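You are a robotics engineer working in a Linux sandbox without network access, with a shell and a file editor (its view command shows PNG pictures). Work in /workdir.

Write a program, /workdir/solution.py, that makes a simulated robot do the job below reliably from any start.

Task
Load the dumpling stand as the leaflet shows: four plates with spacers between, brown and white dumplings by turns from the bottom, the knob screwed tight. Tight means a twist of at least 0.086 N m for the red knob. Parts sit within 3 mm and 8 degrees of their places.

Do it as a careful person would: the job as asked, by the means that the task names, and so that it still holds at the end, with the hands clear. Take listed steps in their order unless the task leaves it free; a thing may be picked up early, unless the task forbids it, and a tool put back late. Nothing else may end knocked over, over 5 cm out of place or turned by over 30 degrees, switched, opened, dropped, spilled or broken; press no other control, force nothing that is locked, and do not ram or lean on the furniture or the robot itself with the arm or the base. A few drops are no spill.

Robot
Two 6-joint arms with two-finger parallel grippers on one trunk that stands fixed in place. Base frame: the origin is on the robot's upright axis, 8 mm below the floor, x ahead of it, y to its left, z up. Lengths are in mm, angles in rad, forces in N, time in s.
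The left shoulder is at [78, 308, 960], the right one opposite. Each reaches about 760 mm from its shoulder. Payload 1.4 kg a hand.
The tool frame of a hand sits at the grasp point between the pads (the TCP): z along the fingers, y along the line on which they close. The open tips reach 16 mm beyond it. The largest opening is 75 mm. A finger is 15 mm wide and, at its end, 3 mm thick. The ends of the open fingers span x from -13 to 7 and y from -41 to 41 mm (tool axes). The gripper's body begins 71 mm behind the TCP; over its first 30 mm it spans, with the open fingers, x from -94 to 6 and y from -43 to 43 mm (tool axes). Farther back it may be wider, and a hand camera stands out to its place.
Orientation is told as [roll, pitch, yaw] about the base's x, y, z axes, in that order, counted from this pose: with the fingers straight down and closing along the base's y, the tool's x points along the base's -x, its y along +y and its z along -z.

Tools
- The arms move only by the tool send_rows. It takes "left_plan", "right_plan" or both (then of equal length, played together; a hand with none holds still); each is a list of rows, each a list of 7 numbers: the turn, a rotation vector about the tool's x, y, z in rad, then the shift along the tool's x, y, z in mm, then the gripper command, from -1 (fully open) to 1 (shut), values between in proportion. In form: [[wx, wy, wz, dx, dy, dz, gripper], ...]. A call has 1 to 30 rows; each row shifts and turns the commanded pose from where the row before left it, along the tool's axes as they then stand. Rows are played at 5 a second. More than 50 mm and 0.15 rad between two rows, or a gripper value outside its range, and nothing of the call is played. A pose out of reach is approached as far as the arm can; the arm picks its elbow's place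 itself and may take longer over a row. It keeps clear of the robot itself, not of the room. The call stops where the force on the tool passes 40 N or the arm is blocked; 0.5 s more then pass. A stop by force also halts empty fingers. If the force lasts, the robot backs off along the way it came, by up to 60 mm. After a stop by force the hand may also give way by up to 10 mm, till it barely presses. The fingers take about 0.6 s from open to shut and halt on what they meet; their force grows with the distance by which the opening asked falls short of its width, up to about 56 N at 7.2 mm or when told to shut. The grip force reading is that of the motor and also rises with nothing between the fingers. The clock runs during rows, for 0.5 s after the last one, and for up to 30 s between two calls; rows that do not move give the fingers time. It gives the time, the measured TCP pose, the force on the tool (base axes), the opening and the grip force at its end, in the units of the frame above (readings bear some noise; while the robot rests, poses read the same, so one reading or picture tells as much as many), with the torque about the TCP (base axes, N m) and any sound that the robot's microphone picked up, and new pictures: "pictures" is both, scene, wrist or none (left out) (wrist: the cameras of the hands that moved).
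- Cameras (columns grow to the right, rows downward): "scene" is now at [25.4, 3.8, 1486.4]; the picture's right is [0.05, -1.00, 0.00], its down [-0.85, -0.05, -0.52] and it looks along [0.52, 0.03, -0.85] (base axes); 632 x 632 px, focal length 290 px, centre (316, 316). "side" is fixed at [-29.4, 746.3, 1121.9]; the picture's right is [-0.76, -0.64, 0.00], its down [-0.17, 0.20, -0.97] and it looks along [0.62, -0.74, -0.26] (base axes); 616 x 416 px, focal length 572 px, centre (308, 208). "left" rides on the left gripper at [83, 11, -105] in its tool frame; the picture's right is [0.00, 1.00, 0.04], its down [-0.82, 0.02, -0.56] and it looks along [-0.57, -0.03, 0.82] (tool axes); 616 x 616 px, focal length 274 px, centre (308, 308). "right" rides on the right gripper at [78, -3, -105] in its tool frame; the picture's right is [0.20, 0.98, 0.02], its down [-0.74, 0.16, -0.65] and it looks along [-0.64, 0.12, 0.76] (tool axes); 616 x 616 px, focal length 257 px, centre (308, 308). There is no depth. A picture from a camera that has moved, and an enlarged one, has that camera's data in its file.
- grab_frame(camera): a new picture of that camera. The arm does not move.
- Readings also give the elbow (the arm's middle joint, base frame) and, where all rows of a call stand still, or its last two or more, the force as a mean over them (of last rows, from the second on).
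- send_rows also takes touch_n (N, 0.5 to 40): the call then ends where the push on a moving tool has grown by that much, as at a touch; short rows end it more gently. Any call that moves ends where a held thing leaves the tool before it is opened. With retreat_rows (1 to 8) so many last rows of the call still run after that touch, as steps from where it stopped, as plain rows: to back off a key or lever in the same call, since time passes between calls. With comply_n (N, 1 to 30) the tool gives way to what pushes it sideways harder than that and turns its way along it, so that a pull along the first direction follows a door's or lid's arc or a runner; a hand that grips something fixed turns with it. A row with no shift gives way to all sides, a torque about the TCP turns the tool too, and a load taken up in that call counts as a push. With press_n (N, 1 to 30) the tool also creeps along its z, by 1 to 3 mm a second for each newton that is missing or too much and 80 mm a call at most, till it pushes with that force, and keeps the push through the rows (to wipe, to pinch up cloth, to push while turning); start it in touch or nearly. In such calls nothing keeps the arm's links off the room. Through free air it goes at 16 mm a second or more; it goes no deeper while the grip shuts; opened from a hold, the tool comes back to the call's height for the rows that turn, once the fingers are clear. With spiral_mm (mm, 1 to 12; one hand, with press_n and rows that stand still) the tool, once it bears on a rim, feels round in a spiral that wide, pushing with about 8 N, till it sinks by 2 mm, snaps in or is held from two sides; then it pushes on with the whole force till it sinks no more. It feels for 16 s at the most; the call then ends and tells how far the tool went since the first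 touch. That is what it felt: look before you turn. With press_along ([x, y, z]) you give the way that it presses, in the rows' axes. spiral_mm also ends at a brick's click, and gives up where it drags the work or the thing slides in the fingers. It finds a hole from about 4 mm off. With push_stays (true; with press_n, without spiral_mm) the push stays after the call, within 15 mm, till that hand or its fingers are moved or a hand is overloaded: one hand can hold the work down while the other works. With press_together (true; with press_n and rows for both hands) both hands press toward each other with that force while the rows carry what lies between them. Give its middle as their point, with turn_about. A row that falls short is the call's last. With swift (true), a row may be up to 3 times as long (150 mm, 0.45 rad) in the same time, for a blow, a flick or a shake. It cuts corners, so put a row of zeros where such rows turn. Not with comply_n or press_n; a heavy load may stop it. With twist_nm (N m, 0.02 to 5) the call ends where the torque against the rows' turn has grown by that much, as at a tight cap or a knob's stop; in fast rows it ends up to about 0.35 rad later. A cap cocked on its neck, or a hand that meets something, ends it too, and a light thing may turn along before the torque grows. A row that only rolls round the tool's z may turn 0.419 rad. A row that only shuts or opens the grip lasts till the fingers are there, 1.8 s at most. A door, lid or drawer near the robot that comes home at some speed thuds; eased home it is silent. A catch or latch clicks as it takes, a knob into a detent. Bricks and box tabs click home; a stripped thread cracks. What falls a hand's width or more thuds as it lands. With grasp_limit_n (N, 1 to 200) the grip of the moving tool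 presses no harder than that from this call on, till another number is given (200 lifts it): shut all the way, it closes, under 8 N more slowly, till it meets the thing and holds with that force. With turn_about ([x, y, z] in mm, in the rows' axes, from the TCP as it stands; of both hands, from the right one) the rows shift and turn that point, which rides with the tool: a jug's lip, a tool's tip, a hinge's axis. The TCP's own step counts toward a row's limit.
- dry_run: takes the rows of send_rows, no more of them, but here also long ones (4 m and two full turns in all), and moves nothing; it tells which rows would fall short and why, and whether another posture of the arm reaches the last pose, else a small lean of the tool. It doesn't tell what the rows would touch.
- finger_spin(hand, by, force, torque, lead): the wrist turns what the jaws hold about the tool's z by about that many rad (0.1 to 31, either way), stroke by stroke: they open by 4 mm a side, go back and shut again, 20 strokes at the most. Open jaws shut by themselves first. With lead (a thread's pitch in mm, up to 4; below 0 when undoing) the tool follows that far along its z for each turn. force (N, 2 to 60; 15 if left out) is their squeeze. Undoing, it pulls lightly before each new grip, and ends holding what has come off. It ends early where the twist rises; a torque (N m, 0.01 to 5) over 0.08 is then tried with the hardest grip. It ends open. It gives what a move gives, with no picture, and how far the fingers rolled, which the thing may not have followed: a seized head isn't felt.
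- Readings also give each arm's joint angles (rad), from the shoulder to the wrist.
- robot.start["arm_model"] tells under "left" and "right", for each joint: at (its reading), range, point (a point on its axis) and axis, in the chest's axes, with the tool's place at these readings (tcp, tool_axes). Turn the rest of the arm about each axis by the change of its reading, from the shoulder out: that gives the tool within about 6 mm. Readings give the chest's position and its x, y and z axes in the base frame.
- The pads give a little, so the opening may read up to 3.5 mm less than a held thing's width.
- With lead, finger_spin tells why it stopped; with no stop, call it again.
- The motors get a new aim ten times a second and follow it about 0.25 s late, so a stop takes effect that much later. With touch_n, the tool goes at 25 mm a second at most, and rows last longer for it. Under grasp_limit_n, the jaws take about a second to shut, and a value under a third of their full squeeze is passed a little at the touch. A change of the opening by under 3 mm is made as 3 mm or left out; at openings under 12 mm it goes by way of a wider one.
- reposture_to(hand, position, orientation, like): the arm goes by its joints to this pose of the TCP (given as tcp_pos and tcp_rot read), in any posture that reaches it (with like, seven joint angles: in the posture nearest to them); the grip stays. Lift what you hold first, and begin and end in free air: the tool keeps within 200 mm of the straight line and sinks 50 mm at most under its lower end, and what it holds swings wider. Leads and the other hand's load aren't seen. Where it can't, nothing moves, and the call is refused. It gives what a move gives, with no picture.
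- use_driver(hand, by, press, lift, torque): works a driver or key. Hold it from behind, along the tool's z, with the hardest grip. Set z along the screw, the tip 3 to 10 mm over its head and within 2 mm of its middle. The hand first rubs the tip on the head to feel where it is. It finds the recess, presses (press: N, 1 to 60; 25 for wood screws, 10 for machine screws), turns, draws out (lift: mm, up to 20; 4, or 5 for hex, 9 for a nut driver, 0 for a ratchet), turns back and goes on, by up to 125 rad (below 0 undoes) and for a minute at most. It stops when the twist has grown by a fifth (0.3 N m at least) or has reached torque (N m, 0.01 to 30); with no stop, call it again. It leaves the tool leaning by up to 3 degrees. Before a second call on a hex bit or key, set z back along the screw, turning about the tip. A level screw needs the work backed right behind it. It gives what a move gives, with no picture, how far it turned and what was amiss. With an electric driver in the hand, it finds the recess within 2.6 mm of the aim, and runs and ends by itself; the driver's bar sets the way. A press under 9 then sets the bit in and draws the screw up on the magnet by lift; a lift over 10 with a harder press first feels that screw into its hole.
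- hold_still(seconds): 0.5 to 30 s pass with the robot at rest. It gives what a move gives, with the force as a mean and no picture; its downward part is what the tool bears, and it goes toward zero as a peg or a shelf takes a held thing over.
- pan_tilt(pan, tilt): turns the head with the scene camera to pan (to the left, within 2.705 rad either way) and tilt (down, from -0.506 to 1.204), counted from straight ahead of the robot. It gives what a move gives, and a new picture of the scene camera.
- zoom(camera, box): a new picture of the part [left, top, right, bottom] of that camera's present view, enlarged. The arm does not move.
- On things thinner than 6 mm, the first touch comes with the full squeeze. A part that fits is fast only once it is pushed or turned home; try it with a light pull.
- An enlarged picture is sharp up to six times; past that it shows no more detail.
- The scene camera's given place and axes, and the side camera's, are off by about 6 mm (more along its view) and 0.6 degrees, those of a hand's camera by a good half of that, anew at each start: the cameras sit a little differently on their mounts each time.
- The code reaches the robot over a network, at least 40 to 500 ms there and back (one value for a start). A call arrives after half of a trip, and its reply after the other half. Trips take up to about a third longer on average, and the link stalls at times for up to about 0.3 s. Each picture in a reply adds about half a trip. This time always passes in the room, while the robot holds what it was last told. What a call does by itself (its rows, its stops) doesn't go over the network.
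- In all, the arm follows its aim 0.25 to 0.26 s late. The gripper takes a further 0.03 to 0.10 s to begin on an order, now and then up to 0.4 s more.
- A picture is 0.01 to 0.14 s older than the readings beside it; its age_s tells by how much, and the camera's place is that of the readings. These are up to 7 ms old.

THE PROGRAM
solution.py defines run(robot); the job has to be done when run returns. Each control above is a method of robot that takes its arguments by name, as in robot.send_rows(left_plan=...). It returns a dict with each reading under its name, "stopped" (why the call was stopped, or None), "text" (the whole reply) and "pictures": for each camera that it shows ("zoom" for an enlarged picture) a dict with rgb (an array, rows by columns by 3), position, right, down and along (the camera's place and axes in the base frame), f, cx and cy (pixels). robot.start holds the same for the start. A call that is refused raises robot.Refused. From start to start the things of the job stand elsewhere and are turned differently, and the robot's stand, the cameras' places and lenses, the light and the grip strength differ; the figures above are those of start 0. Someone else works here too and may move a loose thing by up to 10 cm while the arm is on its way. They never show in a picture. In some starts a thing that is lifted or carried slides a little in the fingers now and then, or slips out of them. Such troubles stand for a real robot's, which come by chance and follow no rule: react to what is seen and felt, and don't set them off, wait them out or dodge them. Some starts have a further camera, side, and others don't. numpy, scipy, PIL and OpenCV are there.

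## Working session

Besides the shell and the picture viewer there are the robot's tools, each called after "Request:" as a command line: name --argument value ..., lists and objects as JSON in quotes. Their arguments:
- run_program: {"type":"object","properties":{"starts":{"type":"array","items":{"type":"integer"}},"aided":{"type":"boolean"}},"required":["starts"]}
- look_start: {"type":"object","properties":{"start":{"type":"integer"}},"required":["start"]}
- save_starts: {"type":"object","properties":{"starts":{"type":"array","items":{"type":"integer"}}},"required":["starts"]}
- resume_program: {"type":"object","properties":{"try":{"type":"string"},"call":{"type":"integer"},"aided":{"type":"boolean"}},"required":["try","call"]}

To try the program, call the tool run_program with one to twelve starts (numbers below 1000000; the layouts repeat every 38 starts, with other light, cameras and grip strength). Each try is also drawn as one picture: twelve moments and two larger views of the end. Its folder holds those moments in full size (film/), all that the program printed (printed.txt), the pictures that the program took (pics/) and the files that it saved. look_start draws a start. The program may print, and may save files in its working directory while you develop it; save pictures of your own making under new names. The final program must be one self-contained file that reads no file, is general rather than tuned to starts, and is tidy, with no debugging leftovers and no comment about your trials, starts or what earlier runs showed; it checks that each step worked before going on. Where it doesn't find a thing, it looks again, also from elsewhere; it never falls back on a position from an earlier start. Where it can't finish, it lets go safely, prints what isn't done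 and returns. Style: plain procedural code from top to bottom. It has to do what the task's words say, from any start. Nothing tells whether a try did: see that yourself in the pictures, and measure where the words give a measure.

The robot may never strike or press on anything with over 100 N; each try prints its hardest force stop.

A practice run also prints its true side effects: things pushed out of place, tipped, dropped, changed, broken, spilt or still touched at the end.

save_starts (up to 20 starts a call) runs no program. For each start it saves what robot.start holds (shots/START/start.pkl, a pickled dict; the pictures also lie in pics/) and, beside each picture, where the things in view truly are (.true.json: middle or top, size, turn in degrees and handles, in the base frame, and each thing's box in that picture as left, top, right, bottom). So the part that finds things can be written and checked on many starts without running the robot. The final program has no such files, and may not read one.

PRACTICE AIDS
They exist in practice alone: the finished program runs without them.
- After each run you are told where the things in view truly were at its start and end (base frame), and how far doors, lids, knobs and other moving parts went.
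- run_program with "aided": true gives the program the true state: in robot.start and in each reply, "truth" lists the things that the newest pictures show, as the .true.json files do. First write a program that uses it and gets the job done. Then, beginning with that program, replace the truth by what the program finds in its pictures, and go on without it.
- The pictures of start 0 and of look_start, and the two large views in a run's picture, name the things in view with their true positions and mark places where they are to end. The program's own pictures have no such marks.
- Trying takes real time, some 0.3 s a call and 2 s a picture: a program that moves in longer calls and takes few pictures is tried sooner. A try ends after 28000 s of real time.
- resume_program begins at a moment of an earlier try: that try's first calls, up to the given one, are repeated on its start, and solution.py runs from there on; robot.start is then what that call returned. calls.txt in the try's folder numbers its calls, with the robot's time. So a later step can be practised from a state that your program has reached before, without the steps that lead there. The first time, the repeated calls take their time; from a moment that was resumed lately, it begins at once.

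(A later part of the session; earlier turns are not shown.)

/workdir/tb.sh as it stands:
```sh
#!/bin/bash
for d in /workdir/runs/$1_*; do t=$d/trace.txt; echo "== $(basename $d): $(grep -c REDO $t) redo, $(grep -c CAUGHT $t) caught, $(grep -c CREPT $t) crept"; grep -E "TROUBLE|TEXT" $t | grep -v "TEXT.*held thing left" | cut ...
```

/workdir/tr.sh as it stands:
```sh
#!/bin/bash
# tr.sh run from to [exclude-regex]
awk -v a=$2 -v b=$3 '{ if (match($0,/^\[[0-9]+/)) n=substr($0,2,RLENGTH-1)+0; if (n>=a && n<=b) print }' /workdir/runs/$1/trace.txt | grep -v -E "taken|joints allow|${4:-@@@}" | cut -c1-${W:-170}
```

Request:
run_program --starts '[86,124,114,116,118,120,122,126,128,132,136,140]' --aided true

```text
start 86: the program ran to its end; ended at 2636 s after 1720 calls; force stops 0; side effects: none; picture: runs/062_start86/film.png
truly, at the start (base frame, mm): stand foot middle [463.0, 113.0, 828.0], turned -82.0 degrees; steamer plate middle [508.0, 281.0, 749.0], turned -116.0 degrees; brown dumpling middle [502.0, -232.0, 759.0], turned -37.0 degrees; brown dumpling middle [449.0, -227.0, 759.0], turned -53.0 degrees; brown dumpling middle [376.0, -225.0, 759.0], turned 170.0 degrees; black spacer middle [365.0, 178.0, 748.0], turned 167.0 degrees; steamer plate middle [528.0, 443.0, 749.0], turned -177.0 degrees; white dumpling middle [508.0, -105.0, 759.0], turned -157.0 degrees; white dumpling middle [449.0, -90.0, 759.0], turned -89.0 degrees; white dumpling middle [367.0, -101.0, 759.0], turned 172.0 degrees; black spacer middle [376.0, 103.0, 748.0], turned 166.0 degrees; steamer plate middle [356.0, 295.0, 749.0], turned 101.0 degrees; brown dumpling middle [490.0, -151.0, 759.0], turned 1.0 degrees; brown dumpling middle [433.0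, -164.0, 759.0], turned -84.0 degrees; brown dumpling middle [376.0, -149.0, 759.0], turned -2.0 degrees; black spacer middle [385.0, 55.0, 748.0], turned 75.0 degrees
truly, at the end (base frame, mm): stand foot middle [480.0, 122.0, 828.0], turned -113.0 degrees; steamer plate middle [480.0, 121.0, 851.0], turned 101.0 degrees; brown dumpling middle [517.0, 129.0, 860.0], turned -162.0 degrees; brown dumpling middle [455.0, 149.0, 775.0], turned -67.0 degrees; brown dumpling middle [456.0, 149.0, 860.0], turned 110.0 degrees; black spacer middle [481.0, 122.0, 830.0], turned 116.0 degrees; steamer plate middle [481.0, 121.0, 808.0], turned -16.0 degrees; white dumpling middle [517.0, 131.0, 902.0], turned 64.0 degrees; white dumpling middle [471.0, 87.0, 817.0], turned -71.0 degrees; white dumpling middle [469.0, 86.0, 902.0], turned 155.0 degrees; black spacer middle [480.0, 122.0, 787.0], turned 169.0 degrees; steamer plate middle [481.0, 122.0, 893.0], turned -16.0 degrees; brown dumpling middle [469.0, 87.0, 775.0], turned -29.0 degrees; brown dumpling middle [517.0, 129.0, 775.0], turned 121.0 degrees; brown dumpling middle [468.0, 88.0, 860.0], turned -41.0 degrees; black spacer middle [481.0, 122.0, 872.0], turned 30.0 degrees

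start 124: the program ran to its end; ended at 2409 s after 1607 calls; force stops 0; side effects: none; picture: runs/062_start124/film.png
truly, at the start (base frame, mm): stand foot middle [463.0, 113.0, 828.0], turned -82.0 degrees; steamer plate middle [508.0, 282.0, 749.0], turned -116.0 degrees; brown dumpling middle [502.0, -232.0, 759.0], turned -37.0 degrees; brown dumpling middle [449.0, -227.0, 759.0], turned -53.0 degrees; brown dumpling middle [377.0, -225.0, 759.0], turned 170.0 degrees; black spacer middle [365.0, 178.0, 748.0], turned 167.0 degrees; steamer plate middle [528.0, 443.0, 749.0], turned -177.0 degrees; white dumpling middle [508.0, -105.0, 759.0], turned -157.0 degrees; white dumpling middle [449.0, -90.0, 759.0], turned -89.0 degrees; white dumpling middle [367.0, -101.0, 759.0], turned 172.0 degrees; black spacer middle [376.0, 103.0, 748.0], turned 166.0 degrees; steamer plate middle [356.0, 295.0, 749.0], turned 101.0 degrees; brown dumpling middle [490.0, -151.0, 759.0], turned 1.0 degrees; brown dumpling middle [433.0, -164.0, 759.0], turned -84.0 degrees; brown dumpling middle [376.0, -148.0, 759.0], turned -2.0 degrees; black spacer middle [385.0, 55.0, 748.0], turned 75.0 degrees
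truly, at the end (base frame, mm): stand foot middle [477.0, 122.0, 828.0], turned -99.0 degrees; steamer plate middle [477.0, 122.0, 851.0], turned 115.0 degrees; brown dumpling middle [476.0, 84.0, 775.0], turned 0.0 degrees; brown dumpling middle [511.0, 139.0, 775.0], turned -174.0 degrees; brown dumpling middle [447.0, 143.0, 860.0], turned 125.0 degrees; black spacer middle [478.0, 122.0, 872.0], turned 114.0 degrees; steamer plate middle [477.0, 122.0, 808.0], turned -5.0 degrees; white dumpling middle [511.0, 139.0, 902.0], turned 77.0 degrees; white dumpling middle [510.0, 139.0, 817.0], turned 128.0 degrees; white dumpling middle [475.0, 85.0, 902.0], turned 172.0 degrees; black spacer middle [478.0, 123.0, 787.0], turned 173.0 degrees; steamer plate middle [477.0, 122.0, 893.0], turned -2.0 degrees; brown dumpling middle [510.0, 139.0, 860.0], turned -145.0 degrees; brown dumpling middle [446.0, 141.0, 775.0], turned -93.0 degrees; brown dumpling middle [473.0, 86.0, 860.0], turned -26.0 degrees; black spacer middle [478.0, 122.0, 830.0], turned 50.0 degrees

start 114: the program ran to its end; ended at 2888 s after 1857 calls; force stops 0; side effects: none; picture: runs/062_start114/film.png
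truly, at the start (base frame, mm): stand foot middle [646.0, -34.0, 850.0], turned 178.0 degrees; steamer plate middle [676.0, 138.0, 767.0], turned -137.0 degrees; brown dumpling middle [570.0, -389.0, 777.0], turned -153.0 degrees; brown dumpling middle [514.0, -378.0, 777.0], turned 159.0 degrees; brown dumpling middle [438.0, -342.0, 777.0], turned 162.0 degrees; black spacer middle [520.0, 57.0, 766.0], turned 19.0 degrees; steamer plate middle [721.0, 285.0, 767.0], turned 97.0 degrees; white dumpling middle [597.0, -245.0, 777.0], turned -151.0 degrees; white dumpling middle [527.0, -228.0, 777.0], turned -138.0 degrees; white dumpling middle [478.0, -204.0, 777.0], turned -9.0 degrees; black spacer middle [495.0, 7.0, 766.0], turned -2.0 degrees; steamer plate middle [520.0, 166.0, 767.0], turned 74.0 degrees; brown dumpling middle [586.0, -299.0, 777.0], turned -153.0 degrees; brown dumpling middle [522.0, -306.0, 777.0], turned -134.0 degrees; brown dumpling middle [463.0, -268.0, 777.0], turned 32.0 degrees; black spacer middle [501.0, -55.0, 766.0], turned 27.0 degrees
truly, at the end (base frame, mm): stand foot middle [618.0, -15.0, 850.0], turned 162.0 degrees; steamer plate middle [618.0, -16.0, 829.0], turned 96.0 degrees; brown dumpling middle [657.0, -12.0, 882.0], turned 90.0 degrees; brown dumpling middle [595.0, 14.0, 793.0], turned 175.0 degrees; brown dumpling middle [655.0, -11.0, 793.0], turned 49.0 degrees; black spacer middle [619.0, -15.0, 806.0], turned 18.0 degrees; steamer plate middle [618.0, -16.0, 918.0], turned -22.0 degrees; white dumpling middle [657.0, -10.0, 927.0], turned 79.0 degrees; white dumpling middle [603.0, -51.0, 927.0], turned -127.0 degrees; white dumpling middle [595.0, 16.0, 838.0], turned -8.0 degrees; black spacer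 middle [619.0, -15.0, 896.0], turned -23.0 degrees; steamer plate middle [618.0, -16.0, 873.0], turned -24.0 degrees; brown dumpling middle [602.0, -51.0, 882.0], turned -147.0 degrees; brown dumpling middle [603.0, -52.0, 793.0], turned -105.0 degrees; brown dumpling middle [596.0, 15.0, 882.0], turned 29.0 degrees; black spacer middle [619.0, -15.0, 851.0], turned -38.0 degrees

start 116: the program ran to its end; ended at 2202 s after 1491 calls; force stops 0; side effects: none; picture: runs/062_start116/film.png
truly, at the start (base frame, mm): stand foot middle [441.0, -99.0, 836.0], turned -100.0 degrees; steamer plate middle [520.0, 76.0, 753.0], turned -120.0 degrees; brown dumpling middle [478.0, -453.0, 763.0], turned -51.0 degrees; brown dumpling middle [411.0, -462.0, 763.0], turned 123.0 degrees; brown dumpling middle [346.0, -452.0, 763.0], turned 135.0 degrees; black spacer middle [356.0, -38.0, 752.0], turned 4.0 degrees; steamer plate middle [520.0, 223.0, 753.0], turned -82.0 degrees; white dumpling middle [496.0, -305.0, 763.0], turned 73.0 degrees; white dumpling middle [418.0, -303.0, 763.0], turned -58.0 degrees; white dumpling middle [358.0, -300.0, 763.0], turned -122.0 degrees; black spacer middle [362.0, -99.0, 752.0], turned 55.0 degrees; steamer plate middle [366.0, 78.0, 753.0], turned -134.0 degrees; brown dumpling middle [501.0, -384.0, 763.0], turned 81.0 degrees; brown dumpling middle [425.0, -370.0, 763.0], turned -171.0 degrees; brown dumpling middle [365.0, -370.0, 763.0], turned -109.0 degrees; black spacer middle [368.0, -153.0, 752.0], turned 26.0 degrees
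truly, at the end (base frame, mm): stand foot middle [452.0, -107.0, 836.0], turned -113.0 degrees; steamer plate middle [453.0, -107.0, 815.0], turned 103.0 degrees; brown dumpling middle [441.0, -144.0, 780.0], turned 15.0 degrees; brown dumpling middle [490.0, -98.0, 780.0], turned 25.0 degrees; brown dumpling middle [491.0, -98.0, 869.0], turned 70.0 degrees; black spacer middle [453.0, -107.0, 882.0], turned -60.0 degrees; steamer plate middle [452.0, -107.0, 860.0], turned 102.0 degrees; white dumpling middle [441.0, -144.0, 825.0], turned 120.0 degrees; white dumpling middle [491.0, -99.0, 825.0], turned 171.0 degrees; white dumpling middle [424.0, -80.0, 914.0], turned -163.0 degrees; black spacer middle [453.0, -106.0, 793.0], turned 22.0 degrees; steamer plate middle [452.0, -107.0, 771.0], turned 103.0 degrees; brown dumpling middle [427.0, -78.0, 869.0], turned 66.0 degrees; brown dumpling middle [425.0, -79.0, 780.0], turned -164.0 degrees; brown dumpling middle [441.0, -144.0, 869.0], turned -32.0 degrees; black spacer middle [453.0, -106.0, 838.0], turned -12.0 degrees

start 118: the program ran to its end; ended at 2427 s after 1512 calls; force stops 0; side effects: none; picture: runs/062_start118/film.png
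truly, at the start (base frame, mm): stand foot middle [517.0, -38.0, 841.0], turned -88.0 degrees; steamer plate middle [588.0, 99.0, 760.0], turned -69.0 degrees; brown dumpling middle [487.0, -393.0, 770.0], turned -87.0 degrees; brown dumpling middle [423.0, -403.0, 770.0], turned -164.0 degrees; brown dumpling middle [369.0, -387.0, 770.0], turned -63.0 degrees; black spacer middle [412.0, 27.0, 759.0], turned 0.0 degrees; steamer plate middle [627.0, 254.0, 760.0], turned 6.0 degrees; white dumpling middle [498.0, -256.0, 770.0], turned 72.0 degrees; white dumpling middle [444.0, -242.0, 770.0], turned -16.0 degrees; white dumpling middle [364.0, -246.0, 770.0], turned -124.0 degrees; black spacer middle [408.0, -45.0, 759.0], turned -162.0 degrees; steamer plate middle [426.0, 148.0, 760.0], turned -53.0 degrees; brown dumpling middle [498.0, -339.0, 770.0], turned 143.0 degrees; brown dumpling middle [446.0, -326.0, 770.0], turned -45.0 degrees; brown dumpling middle [381.0, -322.0, 770.0], turned 32.0 degrees; black spacer middle [392.0, -99.0, 759.0], turned -22.0 degrees
truly, at the end (base frame, mm): stand foot middle [514.0, -31.0, 841.0], turned -102.0 degrees; steamer plate middle [514.0, -32.0, 864.0], turned 105.0 degrees; brown dumpling middle [487.0, -5.0, 786.0], turned -95.0 degrees; brown dumpling middle [550.0, -21.0, 873.0], turned 94.0 degrees; brown dumpling middle [550.0, -23.0, 786.0], turned -162.0 degrees; black spacer middle [515.0, -31.0, 799.0], turned -31.0 degrees; steamer plate middle [514.0, -32.0, 821.0], turned -137.0 degrees; white dumpling middle [549.0, -19.0, 917.0], turned -55.0 degrees; white dumpling middle [489.0, -4.0, 830.0], turned -39.0 degrees; white dumpling middle [504.0, -68.0, 917.0], turned -51.0 degrees; black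 spacer middle [515.0, -32.0, 886.0], turned -157.0 degrees; steamer plate middle [514.0, -32.0, 908.0], turned 107.0 degrees; brown dumpling middle [487.0, -5.0, 873.0], turned 146.0 degrees; brown dumpling middle [505.0, -68.0, 786.0], turned -8.0 degrees; brown dumpling middle [504.0, -68.0, 873.0], turned 107.0 degrees; black spacer middle [514.0, -31.0, 842.0], turned -19.0 degrees

start 120: the program ran to its end; ended at 2619 s after 1530 calls; force stops 0; side effects: none; picture: runs/062_start120/film.png
truly, at the start (base frame, mm): stand foot middle [427.0, -101.0, 841.0], turned -111.0 degrees; steamer plate middle [484.0, 66.0, 761.0], turned 81.0 degrees; brown dumpling middle [454.0, -468.0, 771.0], turned -15.0 degrees; brown dumpling middle [396.0, -485.0, 771.0], turned -121.0 degrees; brown dumpling middle [341.0, -468.0, 771.0], turned 132.0 degrees; black spacer middle [334.0, -45.0, 760.0], turned 152.0 degrees; steamer plate middle [491.0, 214.0, 761.0], turned -113.0 degrees; white dumpling middle [479.0, -351.0, 771.0], turned 120.0 degrees; white dumpling middle [400.0, -344.0, 771.0], turned 132.0 degrees; white dumpling middle [332.0, -330.0, 771.0], turned 24.0 degrees; black spacer middle [332.0, -114.0, 760.0], turned -42.0 degrees; steamer plate middle [334.0, 74.0, 761.0], turned 41.0 degrees; brown dumpling middle [460.0, -417.0, 771.0], turned 155.0 degrees; brown dumpling middle [411.0, -406.0, 771.0], turned -12.0 degrees; brown dumpling middle [330.0, -409.0, 771.0], turned 171.0 degrees; black spacer middle [336.0, -161.0, 760.0], turned -7.0 degrees
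truly, at the end (base frame, mm): stand foot middle [423.0, -99.0, 841.0], turned -118.0 degrees; steamer plate middle [423.0, -98.0, 821.0], turned -11.0 degrees; brown dumpling middle [396.0, -74.0, 873.0], turned -10.0 degrees; brown dumpling middle [459.0, -86.0, 787.0], turned 144.0 degrees; brown dumpling middle [416.0, -136.0, 787.0], turned -124.0 degrees; black spacer middle [424.0, -98.0, 843.0], turned 150.0 degrees; steamer plate middle [423.0, -99.0, 778.0], turned 109.0 degrees; white dumpling middle [415.0, -135.0, 830.0], turned 130.0 degrees; white dumpling middle [458.0, -86.0, 830.0], turned 15.0 degrees; white dumpling middle [417.0, -136.0, 917.0], turned 112.0 degrees; black spacer middle [423.0, -98.0, 800.0], turned -46.0 degrees; steamer plate middle [423.0, -99.0, 864.0], turned -132.0 degrees; brown dumpling middle [458.0, -88.0, 873.0], turned 38.0 degrees; brown dumpling middle [395.0, -75.0, 787.0], turned -7.0 degrees; brown dumpling middle [415.0, -136.0, 873.0], turned -93.0 degrees; black spacer middle [424.0, -98.0, 886.0], turned -33.0 degrees

start 122: the program ran to its end; ended at 2380 s after 1750 calls; force stops 0; side effects: none; picture: runs/062_start122/film.png
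truly, at the start (base frame, mm): stand foot middle [533.0, 107.0, 837.0], turned -74.0 degrees; steamer plate middle [581.0, 285.0, 753.0], turned 60.0 degrees; brown dumpling middle [621.0, -251.0, 764.0], turned 122.0 degrees; brown dumpling middle [557.0, -235.0, 764.0], turned -126.0 degrees; brown dumpling middle [498.0, -233.0, 764.0], turned 122.0 degrees; black spacer middle [456.0, 146.0, 752.0], turned 19.0 degrees; steamer plate middle [559.0, 435.0, 753.0], turned 51.0 degrees; white dumpling middle [622.0, -98.0, 764.0], turned 36.0 degrees; white dumpling middle [549.0, -113.0, 764.0], turned 83.0 degrees; white dumpling middle [492.0, -104.0, 764.0], turned -102.0 degrees; black spacer middle [446.0, 107.0, 752.0], turned -59.0 degrees; steamer plate middle [434.0, 261.0, 753.0], turned -134.0 degrees; brown dumpling middle [626.0, -167.0, 764.0], turned 54.0 degrees; brown dumpling middle [541.0, -180.0, 764.0], turned 112.0 degrees; brown dumpling middle [492.0, -167.0, 764.0], turned -64.0 degrees; black spacer middle [458.0, 37.0, 752.0], turned -3.0 degrees
truly, at the end (base frame, mm): stand foot middle [541.0, 113.0, 837.0], turned -82.0 degrees; steamer plate middle [540.0, 113.0, 907.0], turned 120.0 degrees; brown dumpling middle [548.0, 75.0, 871.0], turned -125.0 degrees; brown dumpling middle [570.0, 137.0, 871.0], turned 134.0 degrees; brown dumpling middle [541.0, 72.0, 780.0], turned 150.0 degrees; black spacer middle [541.0, 113.0, 839.0], turned 7.0 degrees; steamer plate middle [540.0, 113.0, 816.0], turned -117.0 degrees; white dumpling middle [575.0, 132.0, 916.0], turned -111.0 degrees; white dumpling middle [472.0, -147.0, 759.0], turned 33.0 degrees; white dumpling middle [506.0, 130.0, 826.0], turned -140.0 degrees; black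 spacer middle [541.0, 113.0, 794.0], turned -44.0 degrees; steamer plate middle [541.0, 113.0, 861.0], turned 130.0 degrees; brown dumpling middle [505.0, 126.0, 871.0], turned 72.0 degrees; brown dumpling middle [507.0, 133.0, 780.0], turned 94.0 degrees; brown dumpling middle [575.0, 132.0, 780.0], turned 156.0 degrees; black spacer middle [541.0, 113.0, 884.0], turned 7.0 degrees
Not sure: a white dumpling may be out of its place.

start 126: the program ran to its end; ended at 2545 s after 1687 calls; force stops 0; side effects: none; picture: runs/062_start126/film.png
truly, at the start (base frame, mm): stand foot middle [546.0, 43.0, 835.0], turned 175.0 degrees; steamer plate middle [571.0, 224.0, 754.0], turned 161.0 degrees; brown dumpling middle [395.0, -255.0, 765.0], turned -55.0 degrees; brown dumpling middle [403.0, -208.0, 765.0], turned -59.0 degrees; brown dumpling middle [408.0, -145.0, 765.0], turned 119.0 degrees; black spacer middle [416.0, 124.0, 754.0], turned 135.0 degrees; steamer plate middle [592.0, 397.0, 754.0], turned -89.0 degrees; white dumpling middle [518.0, -270.0, 765.0], turned 48.0 degrees; white dumpling middle [534.0, -197.0, 765.0], turned 35.0 degrees; white dumpling middle [527.0, -147.0, 765.0], turned -7.0 degrees; black spacer middle [414.0, 48.0, 754.0], turned 34.0 degrees; steamer plate middle [420.0, 241.0, 754.0], turned -97.0 degrees; brown dumpling middle [463.0, -262.0, 765.0], turned 173.0 degrees; brown dumpling middle [453.0, -201.0, 765.0], turned -122.0 degrees; brown dumpling middle [462.0, -125.0, 765.0], turned -94.0 degrees; black spacer middle [421.0, -8.0, 754.0], turned -110.0 degrees
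truly, at the end (base frame, mm): stand foot middle [548.0, 49.0, 835.0], turned 160.0 degrees; steamer plate middle [548.0, 49.0, 814.0], turned -11.0 degrees; brown dumpling middle [584.0, 60.0, 866.0], turned -150.0 degrees; brown dumpling middle [540.0, 12.0, 780.0], turned -46.0 degrees; brown dumpling middle [520.0, 73.0, 780.0], turned 47.0 degrees; black spacer middle [548.0, 49.0, 836.0], turned 102.0 degrees; steamer plate middle [548.0, 49.0, 858.0], turned 107.0 degrees; white dumpling middle [539.0, 11.0, 910.0], turned 11.0 degrees; white dumpling middle [541.0, 11.0, 823.0], turned 17.0 degrees; white dumpling middle [583.0, 59.0, 910.0], turned -143.0 degrees; black spacer middle [548.0, 49.0, 879.0], turned 24.0 degrees; steamer plate middle [548.0, 49.0, 771.0], turned 108.0 degrees; brown dumpling middle [521.0, 74.0, 866.0], turned 99.0 degrees; brown dumpling middle [583.0, 61.0, 780.0], turned 99.0 degrees; brown dumpling middle [539.0, 13.0, 866.0], turned -101.0 degrees; black spacer middle [548.0, 50.0, 793.0], turned -126.0 degrees

start 128: the program ran to its end; ended at 2291 s after 1604 calls; force stops 0; side effects: none; picture: runs/062_start128/film.png
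truly, at the start (base frame, mm): stand foot middle [467.0, -103.0, 848.0], turned -76.0 degrees; steamer plate middle [496.0, 87.0, 765.0], turned -49.0 degrees; brown dumpling middle [520.0, -423.0, 775.0], turned 160.0 degrees; brown dumpling middle [434.0, -423.0, 775.0], turned -23.0 degrees; brown dumpling middle [365.0, -431.0, 775.0], turned -25.0 degrees; black spacer middle [351.0, -33.0, 764.0], turned -3.0 degrees; steamer plate middle [494.0, 252.0, 765.0], turned -142.0 degrees; white dumpling middle [513.0, -303.0, 775.0], turned -123.0 degrees; white dumpling middle [425.0, -301.0, 775.0], turned -120.0 degrees; white dumpling middle [358.0, -309.0, 775.0], turned 62.0 degrees; black spacer middle [344.0, -77.0, 764.0], turned 134.0 degrees; steamer plate middle [346.0, 96.0, 765.0], turned -79.0 degrees; brown dumpling middle [507.0, -353.0, 775.0], turned 27.0 degrees; brown dumpling middle [432.0, -357.0, 775.0], turned -23.0 degrees; brown dumpling middle [369.0, -362.0, 775.0], turned -34.0 degrees; black spacer middle [346.0, -145.0, 764.0], turned 5.0 degrees
truly, at the end (base frame, mm): stand foot middle [465.0, -96.0, 848.0], turned -85.0 degrees; steamer plate middle [465.0, -96.0, 872.0], turned -142.0 degrees; brown dumpling middle [503.0, -90.0, 881.0], turned 40.0 degrees; brown dumpling middle [502.0, -88.0, 791.0], turned -133.0 degrees; brown dumpling middle [453.0, -134.0, 791.0], turned 57.0 degrees; black spacer middle [466.0, -95.0, 805.0], turned -13.0 degrees; steamer plate middle [465.0, -96.0, 782.0], turned 102.0 degrees; white dumpling middle [438.0, -68.0, 926.0], turned -146.0 degrees; white dumpling middle [453.0, -134.0, 836.0], turned -112.0 degrees; white dumpling middle [454.0, -133.0, 926.0], turned 54.0 degrees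; black spacer middle [466.0, -95.0, 849.0], turned 115.0 degrees; steamer plate middle [465.0, -96.0, 917.0], turned 104.0 degrees; brown dumpling middle [450.0, -132.0, 881.0], turned 23.0 degrees; brown dumpling middle [439.0, -68.0, 791.0], turned -45.0 degrees; brown dumpling middle [441.0, -66.0, 881.0], turned -66.0 degrees; black spacer middle [466.0, -96.0, 894.0], turned -98.0 degrees

start 132: the program ran to its end; ended at 2105 s after 1581 calls; force stops 0; side effects: none; picture: runs/062_start132/film.png
truly, at the start (base frame, mm): stand foot middle [604.0, -78.0, 852.0], turned -176.0 degrees; steamer plate middle [627.0, 82.0, 767.0], turned 83.0 degrees; brown dumpling middle [447.0, -222.0, 778.0], turned 144.0 degrees; brown dumpling middle [495.0, -213.0, 778.0], turned -31.0 degrees; brown dumpling middle [566.0, -217.0, 778.0], turned -164.0 degrees; black spacer middle [456.0, -9.0, 766.0], turned 34.0 degrees; steamer plate middle [646.0, 251.0, 767.0], turned -147.0 degrees; white dumpling middle [457.0, -341.0, 778.0], turned 67.0 degrees; white dumpling middle [520.0, -332.0, 778.0], turned 11.0 degrees; white dumpling middle [569.0, -331.0, 778.0], turned -67.0 degrees; black spacer middle [469.0, -78.0, 766.0], turned -165.0 degrees; steamer plate middle [469.0, 109.0, 767.0], turned 124.0 degrees; brown dumpling middle [423.0, -279.0, 778.0], turned 100.0 degrees; brown dumpling middle [497.0, -276.0, 778.0], turned -137.0 degrees; brown dumpling middle [572.0, -279.0, 778.0], turned -158.0 degrees; black spacer middle [470.0, -117.0, 766.0], turned 158.0 degrees
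truly, at the end (base frame, mm): stand foot middle [580.0, -49.0, 852.0], turned 174.0 degrees; steamer plate middle [580.0, -50.0, 921.0], turned -20.0 degrees; brown dumpling middle [566.0, -87.0, 795.0], turned 162.0 degrees; brown dumpling middle [619.0, -43.0, 795.0], turned 173.0 degrees; brown dumpling middle [557.0, -16.0, 885.0], turned 169.0 degrees; black spacer middle [581.0, -49.0, 853.0], turned -3.0 degrees; steamer plate middle [581.0, -49.0, 876.0], turned 96.0 degrees; white dumpling middle [619.0, -45.0, 840.0], turned -50.0 degrees; white dumpling middle [555.0, -19.0, 931.0], turned 19.0 degrees; white dumpling middle [619.0, -43.0, 931.0], turned 174.0 degrees; black spacer middle [581.0, -49.0, 899.0], turned -149.0 degrees; steamer plate middle [580.0, -50.0, 785.0], turned -22.0 degrees; brown dumpling middle [556.0, -19.0, 795.0], turned 81.0 degrees; brown dumpling middle [620.0, -45.0, 885.0], turned 89.0 degrees; brown dumpling middle [564.0, -85.0, 885.0], turned -104.0 degrees; black spacer middle [581.0, -49.0, 808.0], turned 120.0 degrees

start 136: the program ran to its end; ended at 2381 s after 1799 calls; force stops 0; side effects: none; picture: runs/062_start136/film.png
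truly, at the start (base frame, mm): stand foot middle [583.0, 80.0, 840.0], turned 164.0 degrees; steamer plate middle [580.0, 253.0, 755.0], turned 69.0 degrees; brown dumpling middle [589.0, -260.0, 765.0], turned -121.0 degrees; brown dumpling middle [530.0, -259.0, 765.0], turned 179.0 degrees; brown dumpling middle [448.0, -270.0, 765.0], turned 147.0 degrees; black spacer middle [433.0, 141.0, 754.0], turned -104.0 degrees; steamer plate middle [585.0, 413.0, 755.0], turned 95.0 degrees; white dumpling middle [580.0, -140.0, 765.0], turned 126.0 degrees; white dumpling middle [528.0, -121.0, 765.0], turned 56.0 degrees; white dumpling middle [457.0, -141.0, 765.0], turned -135.0 degrees; black spacer middle [446.0, 89.0, 754.0], turned -19.0 degrees; steamer plate middle [424.0, 249.0, 755.0], turned -26.0 degrees; brown dumpling middle [591.0, -210.0, 765.0], turned -71.0 degrees; brown dumpling middle [514.0, -204.0, 765.0], turned -114.0 degrees; brown dumpling middle [462.0, -192.0, 765.0], turned -11.0 degrees; black spacer middle [430.0, 17.0, 754.0], turned -110.0 degrees
truly, at the end (base frame, mm): stand foot middle [582.0, 80.0, 840.0], turned 156.0 degrees; steamer plate middle [582.0, 80.0, 864.0], turned -123.0 degrees; brown dumpling middle [618.0, 97.0, 873.0], turned 90.0 degrees; brown dumpling middle [581.0, 40.0, 782.0], turned -141.0 degrees; brown dumpling middle [618.0, 97.0, 782.0], turned 31.0 degrees; black spacer middle [583.0, 80.0, 841.0], turned -106.0 degrees; steamer plate middle [582.0, 79.0, 909.0], turned -123.0 degrees; white dumpling middle [617.0, 96.0, 919.0], turned 5.0 degrees; white dumpling middle [580.0, 40.0, 828.0], turned 46.0 degrees; white dumpling middle [579.0, 42.0, 919.0], turned -123.0 degrees; black spacer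 middle [583.0, 80.0, 795.0], turned -16.0 degrees; steamer plate middle [583.0, 80.0, 818.0], turned -124.0 degrees; brown dumpling middle [548.0, 100.0, 873.0], turned -62.0 degrees; brown dumpling middle [549.0, 100.0, 782.0], turned -104.0 degrees; brown dumpling middle [580.0, 40.0, 873.0], turned -27.0 degrees; black spacer middle [582.0, 80.0, 887.0], turned -91.0 degrees

start 140: the program ran to its end; ended at 2751 s after 1758 calls; force stops 0; side effects: none; picture: runs/062_start140/film.png
truly, at the start (base frame, mm): stand foot middle [539.0, 117.0, 833.0], turned -84.0 degrees; steamer plate middle [557.0, 322.0, 753.0], turned -110.0 degrees; brown dumpling middle [630.0, -219.0, 763.0], turned 70.0 degrees; brown dumpling middle [572.0, -243.0, 763.0], turned 8.0 degrees; brown dumpling middle [514.0, -252.0, 763.0], turned 64.0 degrees; black spacer middle [416.0, 169.0, 752.0], turned -106.0 degrees; steamer plate middle [509.0, 466.0, 753.0], turned 53.0 degrees; white dumpling middle [605.0, -98.0, 763.0], turned -41.0 degrees; white dumpling middle [560.0, -118.0, 763.0], turned -43.0 degrees; white dumpling middle [504.0, -130.0, 763.0], turned 172.0 degrees; black spacer middle [435.0, 114.0, 752.0], turned -168.0 degrees; steamer plate middle [394.0, 272.0, 753.0], turned 125.0 degrees; brown dumpling middle [633.0, -160.0, 763.0], turned -4.0 degrees; brown dumpling middle [572.0, -183.0, 763.0], turned -51.0 degrees; brown dumpling middle [496.0, -182.0, 763.0], turned 143.0 degrees; black spacer middle [483.0, 48.0, 752.0], turned 45.0 degrees
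truly, at the end (base frame, mm): stand foot middle [544.0, 138.0, 833.0], turned -101.0 degrees; steamer plate middle [544.0, 138.0, 856.0], turned 111.0 degrees; brown dumpling middle [515.0, 163.0, 865.0], turned 39.0 degrees; brown dumpling middle [539.0, 101.0, 779.0], turned 41.0 degrees; brown dumpling middle [514.0, 161.0, 779.0], turned 64.0 degrees; black spacer middle [544.0, 138.0, 878.0], turned -141.0 degrees; steamer plate middle [544.0, 138.0, 813.0], turned -129.0 degrees; white dumpling middle [539.0, 100.0, 908.0], turned -51.0 degrees; white dumpling middle [538.0, 102.0, 822.0], turned -27.0 degrees; white dumpling middle [577.0, 152.0, 908.0], turned 37.0 degrees; black spacer middle [544.0, 138.0, 835.0], turned 173.0 degrees; steamer plate middle [544.0, 137.0, 770.0], turned -8.0 degrees; brown dumpling middle [538.0, 103.0, 865.0], turned 1.0 degrees; brown dumpling middle [579.0, 151.0, 779.0], turned -178.0 degrees; brown dumpling middle [579.0, 153.0, 865.0], turned 12.0 degrees; black spacer middle [544.0, 138.0, 792.0], turned 43.0 degrees
```

```bash
cd /workdir; ./tb.sh 062; grep ENDTRUE runs/062_*/trace.txt | grep -E "\(-?[2-9]\.| -?[2-9]\.[0-9]\)" | cut -c6-150; grep -E "STEP|NOTE final wh|NOTE placed|PLAN" runs/062_start122/trace.txt | grep -v "STEP 20" | cut -c1-130 | tail -48
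```

```text
== 062_start114: 0 redo, 0 caught, 0 crept
== 062_start116: 0 redo, 0 caught, 0 crept
== 062_start118: 0 redo, 0 caught, 0 crept
[619 991s] NOTE TROUBLE the left arm was stopped: stopped in row 7 (left hand): the held thing left the tool; 
== 062_start120: 0 redo, 0 caught, 0 crept
[993 1660s] NOTE TROUBLE the dumpling is not where it was 
== 062_start122: 1 redo, 0 caught, 1 crept
[150 237s] NOTE TROUBLE something has been moved 
[1163 1508s] NOTE TROUBLE the held dumpling or the stand is not where it should be 
[1189 1543s] NOTE TROUBLE the held dumpling or the stand is not where it should be 
[1243 1640s] TEXT send_rows ['heard: thud']
== 062_start124: 1 redo, 0 caught, 0 crept
== 062_start126: 1 redo, 0 caught, 0 crept
[159 288s] NOTE TROUBLE the dumpling does not lie as it seemed to 
[953 1418s] NOTE TROUBLE the dumpling does not lie as it seemed to 
== 062_start128: 2 redo, 0 caught, 0 crept
== 062_start132: 0 redo, 0 caught, 0 crept
== 062_start136: 0 redo, 0 caught, 0 crept
[932 1183s] NOTE TROUBLE the held dumpling or the stand is not where it should be 
[1114 1416s] NOTE TROUBLE the dumpling does not lie as it seemed to 
[1312 1664s] NOTE TROUBLE the dumpling does not lie as it seemed to 
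[1329 1695s] NOTE TROUBLE the dumpling does not lie as it seemed to 
== 062_start140: 0 redo, 0 caught, 0 crept
[615 954s] NOTE TROUBLE something has been moved 
[1012 1546s] NOTE TROUBLE the left arm was stopped: stopped in row 6 (left hand): the held thing left the tool
[1072 1656s] NOTE TROUBLE the left arm was stopped: stopped in row 7 (left hand): the held thing left the tool
== 062_start86: 0 redo, 0 caught, 0 crept
[762 1143s] NOTE TROUBLE the plate is not where it was 
062_start118/trace.txt:[1510 2423s] ENDTRUE [514. -32. 908.] 107.00 wh@20(-0.6 2.2) wh@-105(-0.6 -1.7)
062_start136/trace.txt:[1797 2379s] ENDTRUE [582.  79. 909.] 117.00 wh@25(-0.8 -0.8) wh@-94(-2.6 -1.1)
062_start140/trace.txt:[1756 2747s] ENDTRUE [544. 138. 856.] 111.00 br@139(0.6 -1.2) br@-99(-2.2 -0.5) br@23(0.4 1.4)
062_start86/trace.txt:[1718 2633s] ENDTRUE [480. 121. 851.] 101.00 br@12(0.8 0.8) br@130(-0.2 -0.3) br@-109(-2.0 -0.6)
[552 764s] NOTE placed True 0.41 3.38 0.29 
[552 764s] STEP 8 dumpling white []
[554 767s] PLAN 30.25 wh16 [477. -66. 766.] right [29. 50.] [538.  53. 814.] 0.00
[640 861s] NOTE placed True 0.17 3.63 0.58 
[640 861s] STEP 9 spacer black []
[642 863s] PLAN 45.41 sp18 [448. 133. 759.] left [-23.  50.] [531.  91. 833.] -0.02
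[678 913s] NOTE placed True [0.53 0.1 ] 0.20 0.02
[678 913s] STEP 10 plate steel []
[680 915s] PLAN 28.28 pl0 [427. 247. 759.] left [-28.  45.] [532.  91. 855.] -0.02
[711 959s] NOTE placed True [-0.45  0.03] 0.71 0.08
[711 959s] STEP 11 dumpling brown []
[713 961s] PLAN 30.25 br7 [ 545. -246.  765.] right [ 6. 50.] [496. 107. 858.] 0.00
[780 1037s] NOTE placed True 0.55 3.34 0.19 
[780 1037s] STEP 12 dumpling brown []
[795 1067s] PLAN 30.19 br5 [ 614. -178.  765.] right [ 2. 50.] [495. 103. 858.] 0.00
[846 1127s] NOTE placed True 0.26 3.34 0.27 
[846 1127s] STEP 13 dumpling brown []
[848 1129s] PLAN 28.01 br6 [ 608. -263.  765.] right [-56.  50.] [538.  53. 858.] 0.00
[940 1234s] NOTE placed True 0.97 3.40 0.48 
[940 1234s] STEP 14 spacer black []
[942 1236s] PLAN 26.99 sp20 [449.  26. 759.] right [60. 50.] [532.  91. 878.] -0.02
[978 1284s] NOTE placed True [ 0.34 -0.27] 0.53 0.36
[978 1284s] STEP 15 plate steel []
[980 1287s] PLAN 28.49 pl3 [573. 270. 759.] left [17. 45.] [532.  91. 899.] -0.02
[1012 1329s] NOTE placed True [0.38 0.18] 1.07 0.13
[1012 1329s] STEP 16 dumpling white []
[1014 1331s] PLAN 29.69 wh13 [ 565. -160.  766.] right [46. 50.] [496. 106. 903.] 0.00
[1108 1438s] NOTE placed True 1.20 3.56 0.49 
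[1108 1438s] STEP 17 dumpling white []
[1126 1470s] PLAN 27.74 wh15 [ 611. -111.  766.] right [49. 50.] [494. 104. 904.] 0.00
[1163 1508s] STEP 17 dumpling white [('wh13', 3.0)]
[1189 1543s] STEP 17 dumpling white [('wh13', 2.9)]
[1219 1588s] NOTE placed True 0.59 3.48 0.44 
[1219 1588s] STEP 18 dumpling white [('wh13', 3.0)]
[1266 1672s] PLAN 30.38 wh15 [536.  54. 916.] right [47. 50.] [538.  52. 902.] 0.00
[1313 1716s] NOTE placed True 0.77 3.54 0.36 
[1313 1716s] STEP 18 dumpling white [('wh13', 3.0)]
[1328 1747s] PLAN 30.25 wh11 [600. -63. 765.] right [24. 50.] [539.  53. 902.] 0.00
[1384 1810s] NOTE placed True 0.50 3.49 0.24 
[1384 1810s] STEP 19 knob red [('wh13', 3.0)]
[1386 1812s] PLAN 30.50 kn17 [379.  51. 770.] right [48. 57.] [532.  91. 931.] 0.00
[1421 1856s] NOTE placed True [ -0.11  -0.01 181.69] 186.53 0.21
[1726 2341s] NOTE final wh12 False 0.00 0.47 0.34
[1726 2341s] NOTE final wh14 True 0.00 0.44 0.31
[1726 2341s] NOTE final wh16 True 0.00 0.05 0.47
[1726 2341s] NOTE final wh13 False 3.00 1.99 0.59
[1726 2341s] NOTE final wh15 True 0.00 0.88 0.43
[1726 2341s] NOTE final wh11 True 0.00 0.39 1.48
```

```bash
cd /workdir; W=190 ./tr.sh 062_start122 1100 1270 "drive|settle|NOTE touch|NOTE squeeze|TRUTH (brown|black|red)" | awk '!/TRUTH/ || /9[0-9][0-9]\.0, [0-9.]+, -?[0-9.]+\)/ || /foot/ || /white.*, 7[0-9][0-9]\.0,/' | head -130
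```

```text
[1100 1428s] look right sight<lower_into_well s=0.973 8 wh13*:0.95/0(-0.1 0.0 0.0|0.2 -0.0)
[1101 1428s] look left sight<lower_into_well s=0.973 8 wh13*:0.94/0(0.1 0.2 -0.1|0.0 -0.1)
[1101 1428s] NOTE hover [ 0.33  0.42 -0.58]
[1102 1430s] TRUTH steamer plate (540.0, 105.0, 907.0, 2, 9.0)
[1102 1430s] TRUTH white dumpling (502.0, 119.0, 915.0, 2, 58.0)
[1106 1438s] look left inspect<set_in s=0.973 10 
[1107 1438s] look right inspect<set_in s=0.973 8 
[1108 1438s] axis wh13 1.52 1.41 0 0 [493. 106. 916.]
[1108 1438s] NOTE placed True 1.20 3.56 0.49 
[1108 1438s] STEP 17 dumpling white []
[1110 1442s] look left turn_plate<present_well s=0.973 7 
[1111 1442s] look right turn_plate<present_well s=0.973 5 
[1113 1446s] NOTE drag [24, 28] [[0, 0, 0, 0, 0, 0, 0, 0, 0, 0, 0, 0, 0, 0, 0, 0], [55, 55, 55, 55, 55, 55, 55, 55, 55, 55, 55, 55, 55, 55, 55, 55]]
[1113 1446s] NOTE turn left -70.00 slip -0.01
[1114 1453s] TRUTH steamer plate (540.0, 104.0, 907.0, 4, -39.0)
[1114 1453s] TRUTH white dumpling (525.0, 142.0, 916.0, 4, 10.0)
[1115 1453s] seek pl3 [0.27 0.23 0.24 0.32 0.44 0.65 0.72 0.71 0.5  0.36]
[1115 1453s] look left turn_plate<present_well s=0.973 7 
[1115 1453s] NOTE turn left -67.77 slip -21.86
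[1116 1459s] TRUTH steamer plate (540.0, 104.0, 907.0, 4, -108.0)
[1116 1459s] TRUTH white dumpling (569.0, 133.0, 915.0, 4, -59.0)
[1117 1459s] seek pl3 [0.25 0.27 0.25 0.3  0.27 0.29 0.3  0.45 0.44 0.42]
[1117 1459s] look left turn_plate<present_well s=0.973 7 pl3:0.43/7
[1117 1459s] NOTE turn left -14.88 slip -36.74
[1118 1462s] TRUTH steamer plate (541.0, 104.0, 907.0, 3, -108.0)
[1118 1462s] TRUTH white dumpling (570.0, 132.0, 914.0, 3, -59.0)
[1120 1466s] look left inspect<turn_plate s=0.973 9 pl3:0.31/3
[1121 1466s] look right inspect<turn_plate s=0.973 8 pl3:0.15/8 wh13:0.26/5
[1122 1466s] seek pl3 (np.int64(6), array([0.4 , 0.41, 0.41, 0.45]))
[1123 1466s] look left inspect<turn_plate s=0.973 9 pl3:0.68/17(0.4 1.0 0.3|5.9 -2.3) wh13:0.18/1
[1124 1466s] look right inspect<turn_plate s=0.973 9 wh13:0.13/0
[1126 1470s] PLAN 27.74 wh15 [ 611. -111.  766.] right [49. 50.] [494. 104. 904.] 0.00
[1128 1474s] look right behold<pick s=0.973 15 br8:0.55/0 wh13:0.15/1
[1129 1474s] axis wh15 1.15 1.17 0 0 [ 611. -111.  765.]
[1132 1478s] look right behold<pick s=0.973 12 st4:0.44/2
[1148 1497s] TRUTH white dumpling (621.0, -100.0, 791.0, 0, 36.0)
[1149 1497s] look right pick<fetch s=0.973 15 pl1:0.48/3 pl2:0.71/9(-0.3 0.7 1.7|0.2 0.0) wh15*:0.91/0(0.2 0.0 0.2|0.2 -0.0) wh13:0.00/0
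[1149 1497s] NOTE hold 15.19 [32.92  0.  ] tilt 50.31
[1150 1503s] TRUTH white dumpling (502.0, 118.0, 952.0, 0, 21.0)
[1151 1503s] look right sight<lower_into_well s=0.973 6 wh15*:1.00/0(0.2 0.1 0.2|0.6 -0.0) wh13:0.32/0
[1152 1503s] look left sight<lower_into_well s=0.973 7 wh15*:0.92/1(0.7 0.6 0.1|0.1 -0.1) wh13:0.13/1
[1153 1506s] TRUTH white dumpling (504.0, 114.0, 919.0, 0, 21.0)
[1154 1506s] TRUTH white dumpling (504.0, 114.0, 918.0, 0, 21.0)
[1154 1506s] look right sight<lower_into_well s=0.973 10 wh15*:1.00/0(0.1 0.0 -0.0|0.2 0.0) wh13:0.42/0 sp20:1.00/11(-0.5 0.5 0.0|0.3 0.1)
[1155 1506s] look left sight<lower_into_well s=0.973 7 wh15*:0.97/0(0.1 0.2 -0.2|0.1 0.0) wh13:0.41/0
[1156 1508s] TRUTH white dumpling (503.0, 116.0, 919.0, 0, 21.0)
[1157 1508s] TRUTH steamer plate (541.0, 104.0, 907.0, 2, -108.0)
[1157 1508s] TRUTH white dumpling (502.0, 116.0, 918.0, 0, 21.0)
[1157 1508s] TRUTH white dumpling (570.0, 132.0, 915.0, 2, -59.0)
[1158 1508s] TRUTH white dumpling (502.0, 116.0, 917.0, 0, 21.0)
[1158 1508s] look right sight<lower_into_well s=0.973 10 pl3:0.46/18(-0.3 0.4 -1.0|0.1 -0.0) wh15*:1.00/0(0.1 -0.1 -0.0|0.2 0.0) wh13:0.37/0
[1159 1508s] look left sight<lower_into_well s=0.973 7 pl3:0.45/1 wh15*:1.00/0(-0.1 -0.1 -0.1|0.4 0.0) wh13:0.46/0
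[1160 1508s] look right sight<lower_into_well s=0.973 10 pl3:0.37/6 wh15*:1.00/0(0.1 0.1 0.1|0.3 0.0) wh13:0.38/0
[1161 1508s] look left sight<lower_into_well s=0.973 7 pl3:0.49/2 wh15*:1.00/0(0.0 0.1 -0.1|0.8 -0.0) wh13:0.37/1
[1162 1508s] look right sight<lower_into_well s=0.973 10 pl3:0.33/2 wh15*:1.00/0(0.4 0.4 0.1|0.8 0.0) wh13:0.36/0
[1163 1508s] look left sight<lower_into_well s=0.973 7 pl3:0.49/2 wh15*:1.00/0(-0.1 -0.1 -0.1|2.8 -0.2) wh13:0.43/0
[1163 1508s] NOTE TROUBLE the held dumpling or the stand is not where it should be 
[1163 1508s] STEP 17 dumpling white [('wh13', 3.0)]
[1166 1514s] TRUTH white dumpling (487.0, 108.0, 965.0, 0, 22.0)
[1173 1525s] look scene survey<recover s=0.973 8 wh13:0.11/1
[1173 1525s] look scene survey<recover s=0.973 6 wh13:0.19/1
[1173 1525s] look scene survey<recover s=0.973 1 
[1173 1525s] look scene survey<recover s=0.973 0 
[1173 1525s] look scene survey<recover s=0.973 0 
[1173 1525s] NOTE hold 15.05 [32.82  0.  ] tilt 46.77
[1175 1538s] TRUTH white dumpling (501.0, 114.0, 949.0, 4, 21.0)
[1176 1538s] look right sight<lower_into_well s=0.973 7 wh15*:0.98/0(-0.1 0.1 0.2|0.5 -1.1) wh13:0.34/0
[1177 1538s] look left sight<lower_into_well s=0.973 8 wh15*:0.94/0(-0.0 -0.1 0.1|0.1 -0.4) wh13:0.12/0
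[1178 1540s] TRUTH white dumpling (502.0, 117.0, 922.0, 2, 21.0)
[1179 1540s] look right sight<lower_into_well s=0.973 8 wh15*:1.00/0(0.1 0.0 -0.1|0.0 -0.2) wh13:0.30/0
[1180 1540s] look left sight<lower_into_well s=0.973 8 wh15*:0.95/0(-0.1 -0.2 0.1|0.1 -0.7)
[1181 1542s] TRUTH steamer plate (540.0, 104.0, 907.0, 1, -108.0)
[1181 1542s] TRUTH white dumpling (502.0, 116.0, 917.0, 3, 20.0)
[1181 1542s] TRUTH white dumpling (570.0, 132.0, 916.0, 1, -59.0)
[1182 1543s] TRUTH white dumpling (503.0, 117.0, 918.0, 2, 20.0)
[1184 1543s] look right sight<lower_into_well s=0.973 8 pl3:0.53/1 wh15*:1.00/0(0.1 0.0 -0.0|0.1 0.0) wh13:0.36/0
[1185 1543s] look left sight<lower_into_well s=0.973 8 pl3:0.47/1 wh15*:0.97/0(0.0 0.0 0.0|0.3 0.0) wh13:0.48/0
[1186 1543s] look right sight<lower_into_well s=0.973 8 pl3:0.54/3 wh15*:0.98/0(0.1 0.2 -0.1|0.2 0.0) wh13:0.36/0
[1187 1543s] look left sight<lower_into_well s=0.973 8 pl3:0.48/2 wh15*:0.42/4(-2.1 -2.7 0.2|3.3 2.8) wh13:0.52/0
[1188 1543s] look right sight<lower_into_well s=0.973 8 pl3:0.55/3 wh15*:0.98/0(0.5 0.6 -0.0|0.2 0.0) wh13:0.32/0
[1189 1543s] look left sight<lower_into_well s=0.973 8 pl3:0.47/2 wh15*:0.97/0(-0.4 -0.5 0.1|2.0 0.5)
[1189 1543s] NOTE TROUBLE the held dumpling or the stand is not where it should be 
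[1189 1543s] STEP 17 dumpling white [('wh13', 2.9)]
[1192 1549s] TRUTH white dumpling (490.0, 109.0, 967.0, 3, 21.0)
[1199 1560s] look scene survey<recover s=0.973 8 wh13:0.13/0
[1199 1560s] look scene survey<recover s=0.973 6 wh13:0.17/0
[1199 1560s] look scene survey<recover s=0.973 1 
[1199 1560s] look scene survey<recover s=0.973 0 
[1199 1560s] look scene survey<recover s=0.973 0 
[1199 1560s] NOTE hold 12.65 [32.83  0.  ] tilt 45.43
[1201 1572s] TRUTH white dumpling (502.0, 116.0, 949.0, 5, 21.0)
[1202 1572s] look right sight<lower_into_well s=0.973 6 wh15*:0.98/0(-0.2 -0.1 0.1|1.4 -2.0) wh13:0.25/0
[1203 1572s] look left sight<lower_into_well s=0.973 8 wh15*:0.97/0(-0.1 -0.2 0.2|0.3 -1.0) wh13:0.29/0
[1204 1575s] TRUTH white dumpling (502.0, 116.0, 922.0, 3, 21.0)
[1205 1575s] look right sight<lower_into_well s=0.973 8 wh15*:0.99/0(-0.0 0.1 -0.1|0.2 -0.5) wh13:0.29/0
[1206 1575s] look left sight<lower_into_well s=0.973 8 wh15*:0.98/0(0.0 0.0 -0.0|0.1 -0.1) wh13:0.50/1
[1207 1576s] TRUTH white dumpling (503.0, 116.0, 920.0, 3, 21.0)
[1208 1578s] TRUTH white dumpling (504.0, 116.0, 921.0, 2, 20.0)
[1209 1578s] TRUTH white dumpling (504.0, 116.0, 918.0, 3, 20.0)
[1210 1579s] TRUTH white dumpling (503.0, 115.0, 918.0, 3, 20.0)
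[1212 1580s] look right sight<lower_into_well s=0.973 8 wh15*:0.97/0(0.1 0.0 -0.0|0.1 -0.0) wh13:0.34/0
[1213 1580s] look left sight<lower_into_well s=0.973 8 wh15*:1.00/0(0.1 0.1 -0.0|0.1 -0.1) wh13:0.30/1
[1213 1580s] NOTE hover [-0.45  0.34 -0.13]
[1214 1582s] TRUTH white dumpling (503.0, 116.0, 916.0, 1, 20.0)
[1214 1582s] TRUTH white dumpling (569.0, 132.0, 916.0, 1, -59.0)
[1217 1588s] look left inspect<set_in s=0.973 11 wh13:0.25/0
[1218 1588s] look right inspect<set_in s=0.973 9 wh13:0.08/0
[1219 1588s] axis wh15 1.61 1.68 0 0 [494. 102. 917.]
[1219 1588s] NOTE placed True 0.59 3.48 0.44 
[1219 1588s] STEP 18 dumpling white [('wh13', 3.0)]
[1221 1595s] TRUTH white dumpling (503.0, 115.0, 916.0, 1, 21.0)
[1221 1595s] TRUTH white dumpling (569.0, 133.0, 916.0, 1, -59.0)
[1222 1595s] look left turn_plate<present_well s=0.973 9 wh13:0.14/0
[1223 1595s] look right turn_plate<present_well s=0.973 3 pl3:0.33/26(-1.8 -1.8 3.9|0.6 -0.0) wh15:0.41/4 wh13:0.23/1
[1224 1598s] TRUTH steamer plate (540.0, 104.0, 907.0, 4, -104.0)
[1224 1598s] TRUTH white dumpling (503.0, 115.0, 917.0, 4, 24.0)
[1224 1598s] TRUTH white dumpling (567.0, 135.0, 914.0, 4, -56.0)
[1225 1599s] TRUTH steamer plate (540.0, 104.0, 907.0, 4, -103.0)
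[1225 1599s] TRUTH white dumpling (503.0, 114.0, 917.0, 4, 25.0)
[1225 1599s] TRUTH white dumpling (565.0, 136.0, 913.0, 4, -54.0)
[1226 1600s] TRUTH steamer plate (540.0, 104.0, 907.0, 4, -102.0)
[1226 1600s] TRUTH white dumpling (503.0, 113.0, 917.0, 4, 27.0)
[1226 1600s] TRUTH white dumpling (563.0, 136.0, 913.0, 5, -52.0)
[1227 1601s] TRUTH steamer plate (540.0, 104.0, 907.0, 4, -100.0)
[1227 1601s] TRUTH white dumpling (502.0, 112.0, 917.0, 4, 28.0)
[1227 1601s] TRUTH white dumpling (562.0, 136.0, 913.0, 5, -53.0)
[1228 1602s] TRUTH steamer plate (540.0, 104.0, 907.0, 4, -98.0)
[1228 1602s] TRUTH white dumpling (502.0, 111.0, 917.0, 4, 30.0)
[1228 1602s] TRUTH white dumpling (561.0, 137.0, 913.0, 4, -51.0)
[1229 1603s] TRUTH steamer plate (540.0, 104.0, 907.0, 5, -88.0)
```

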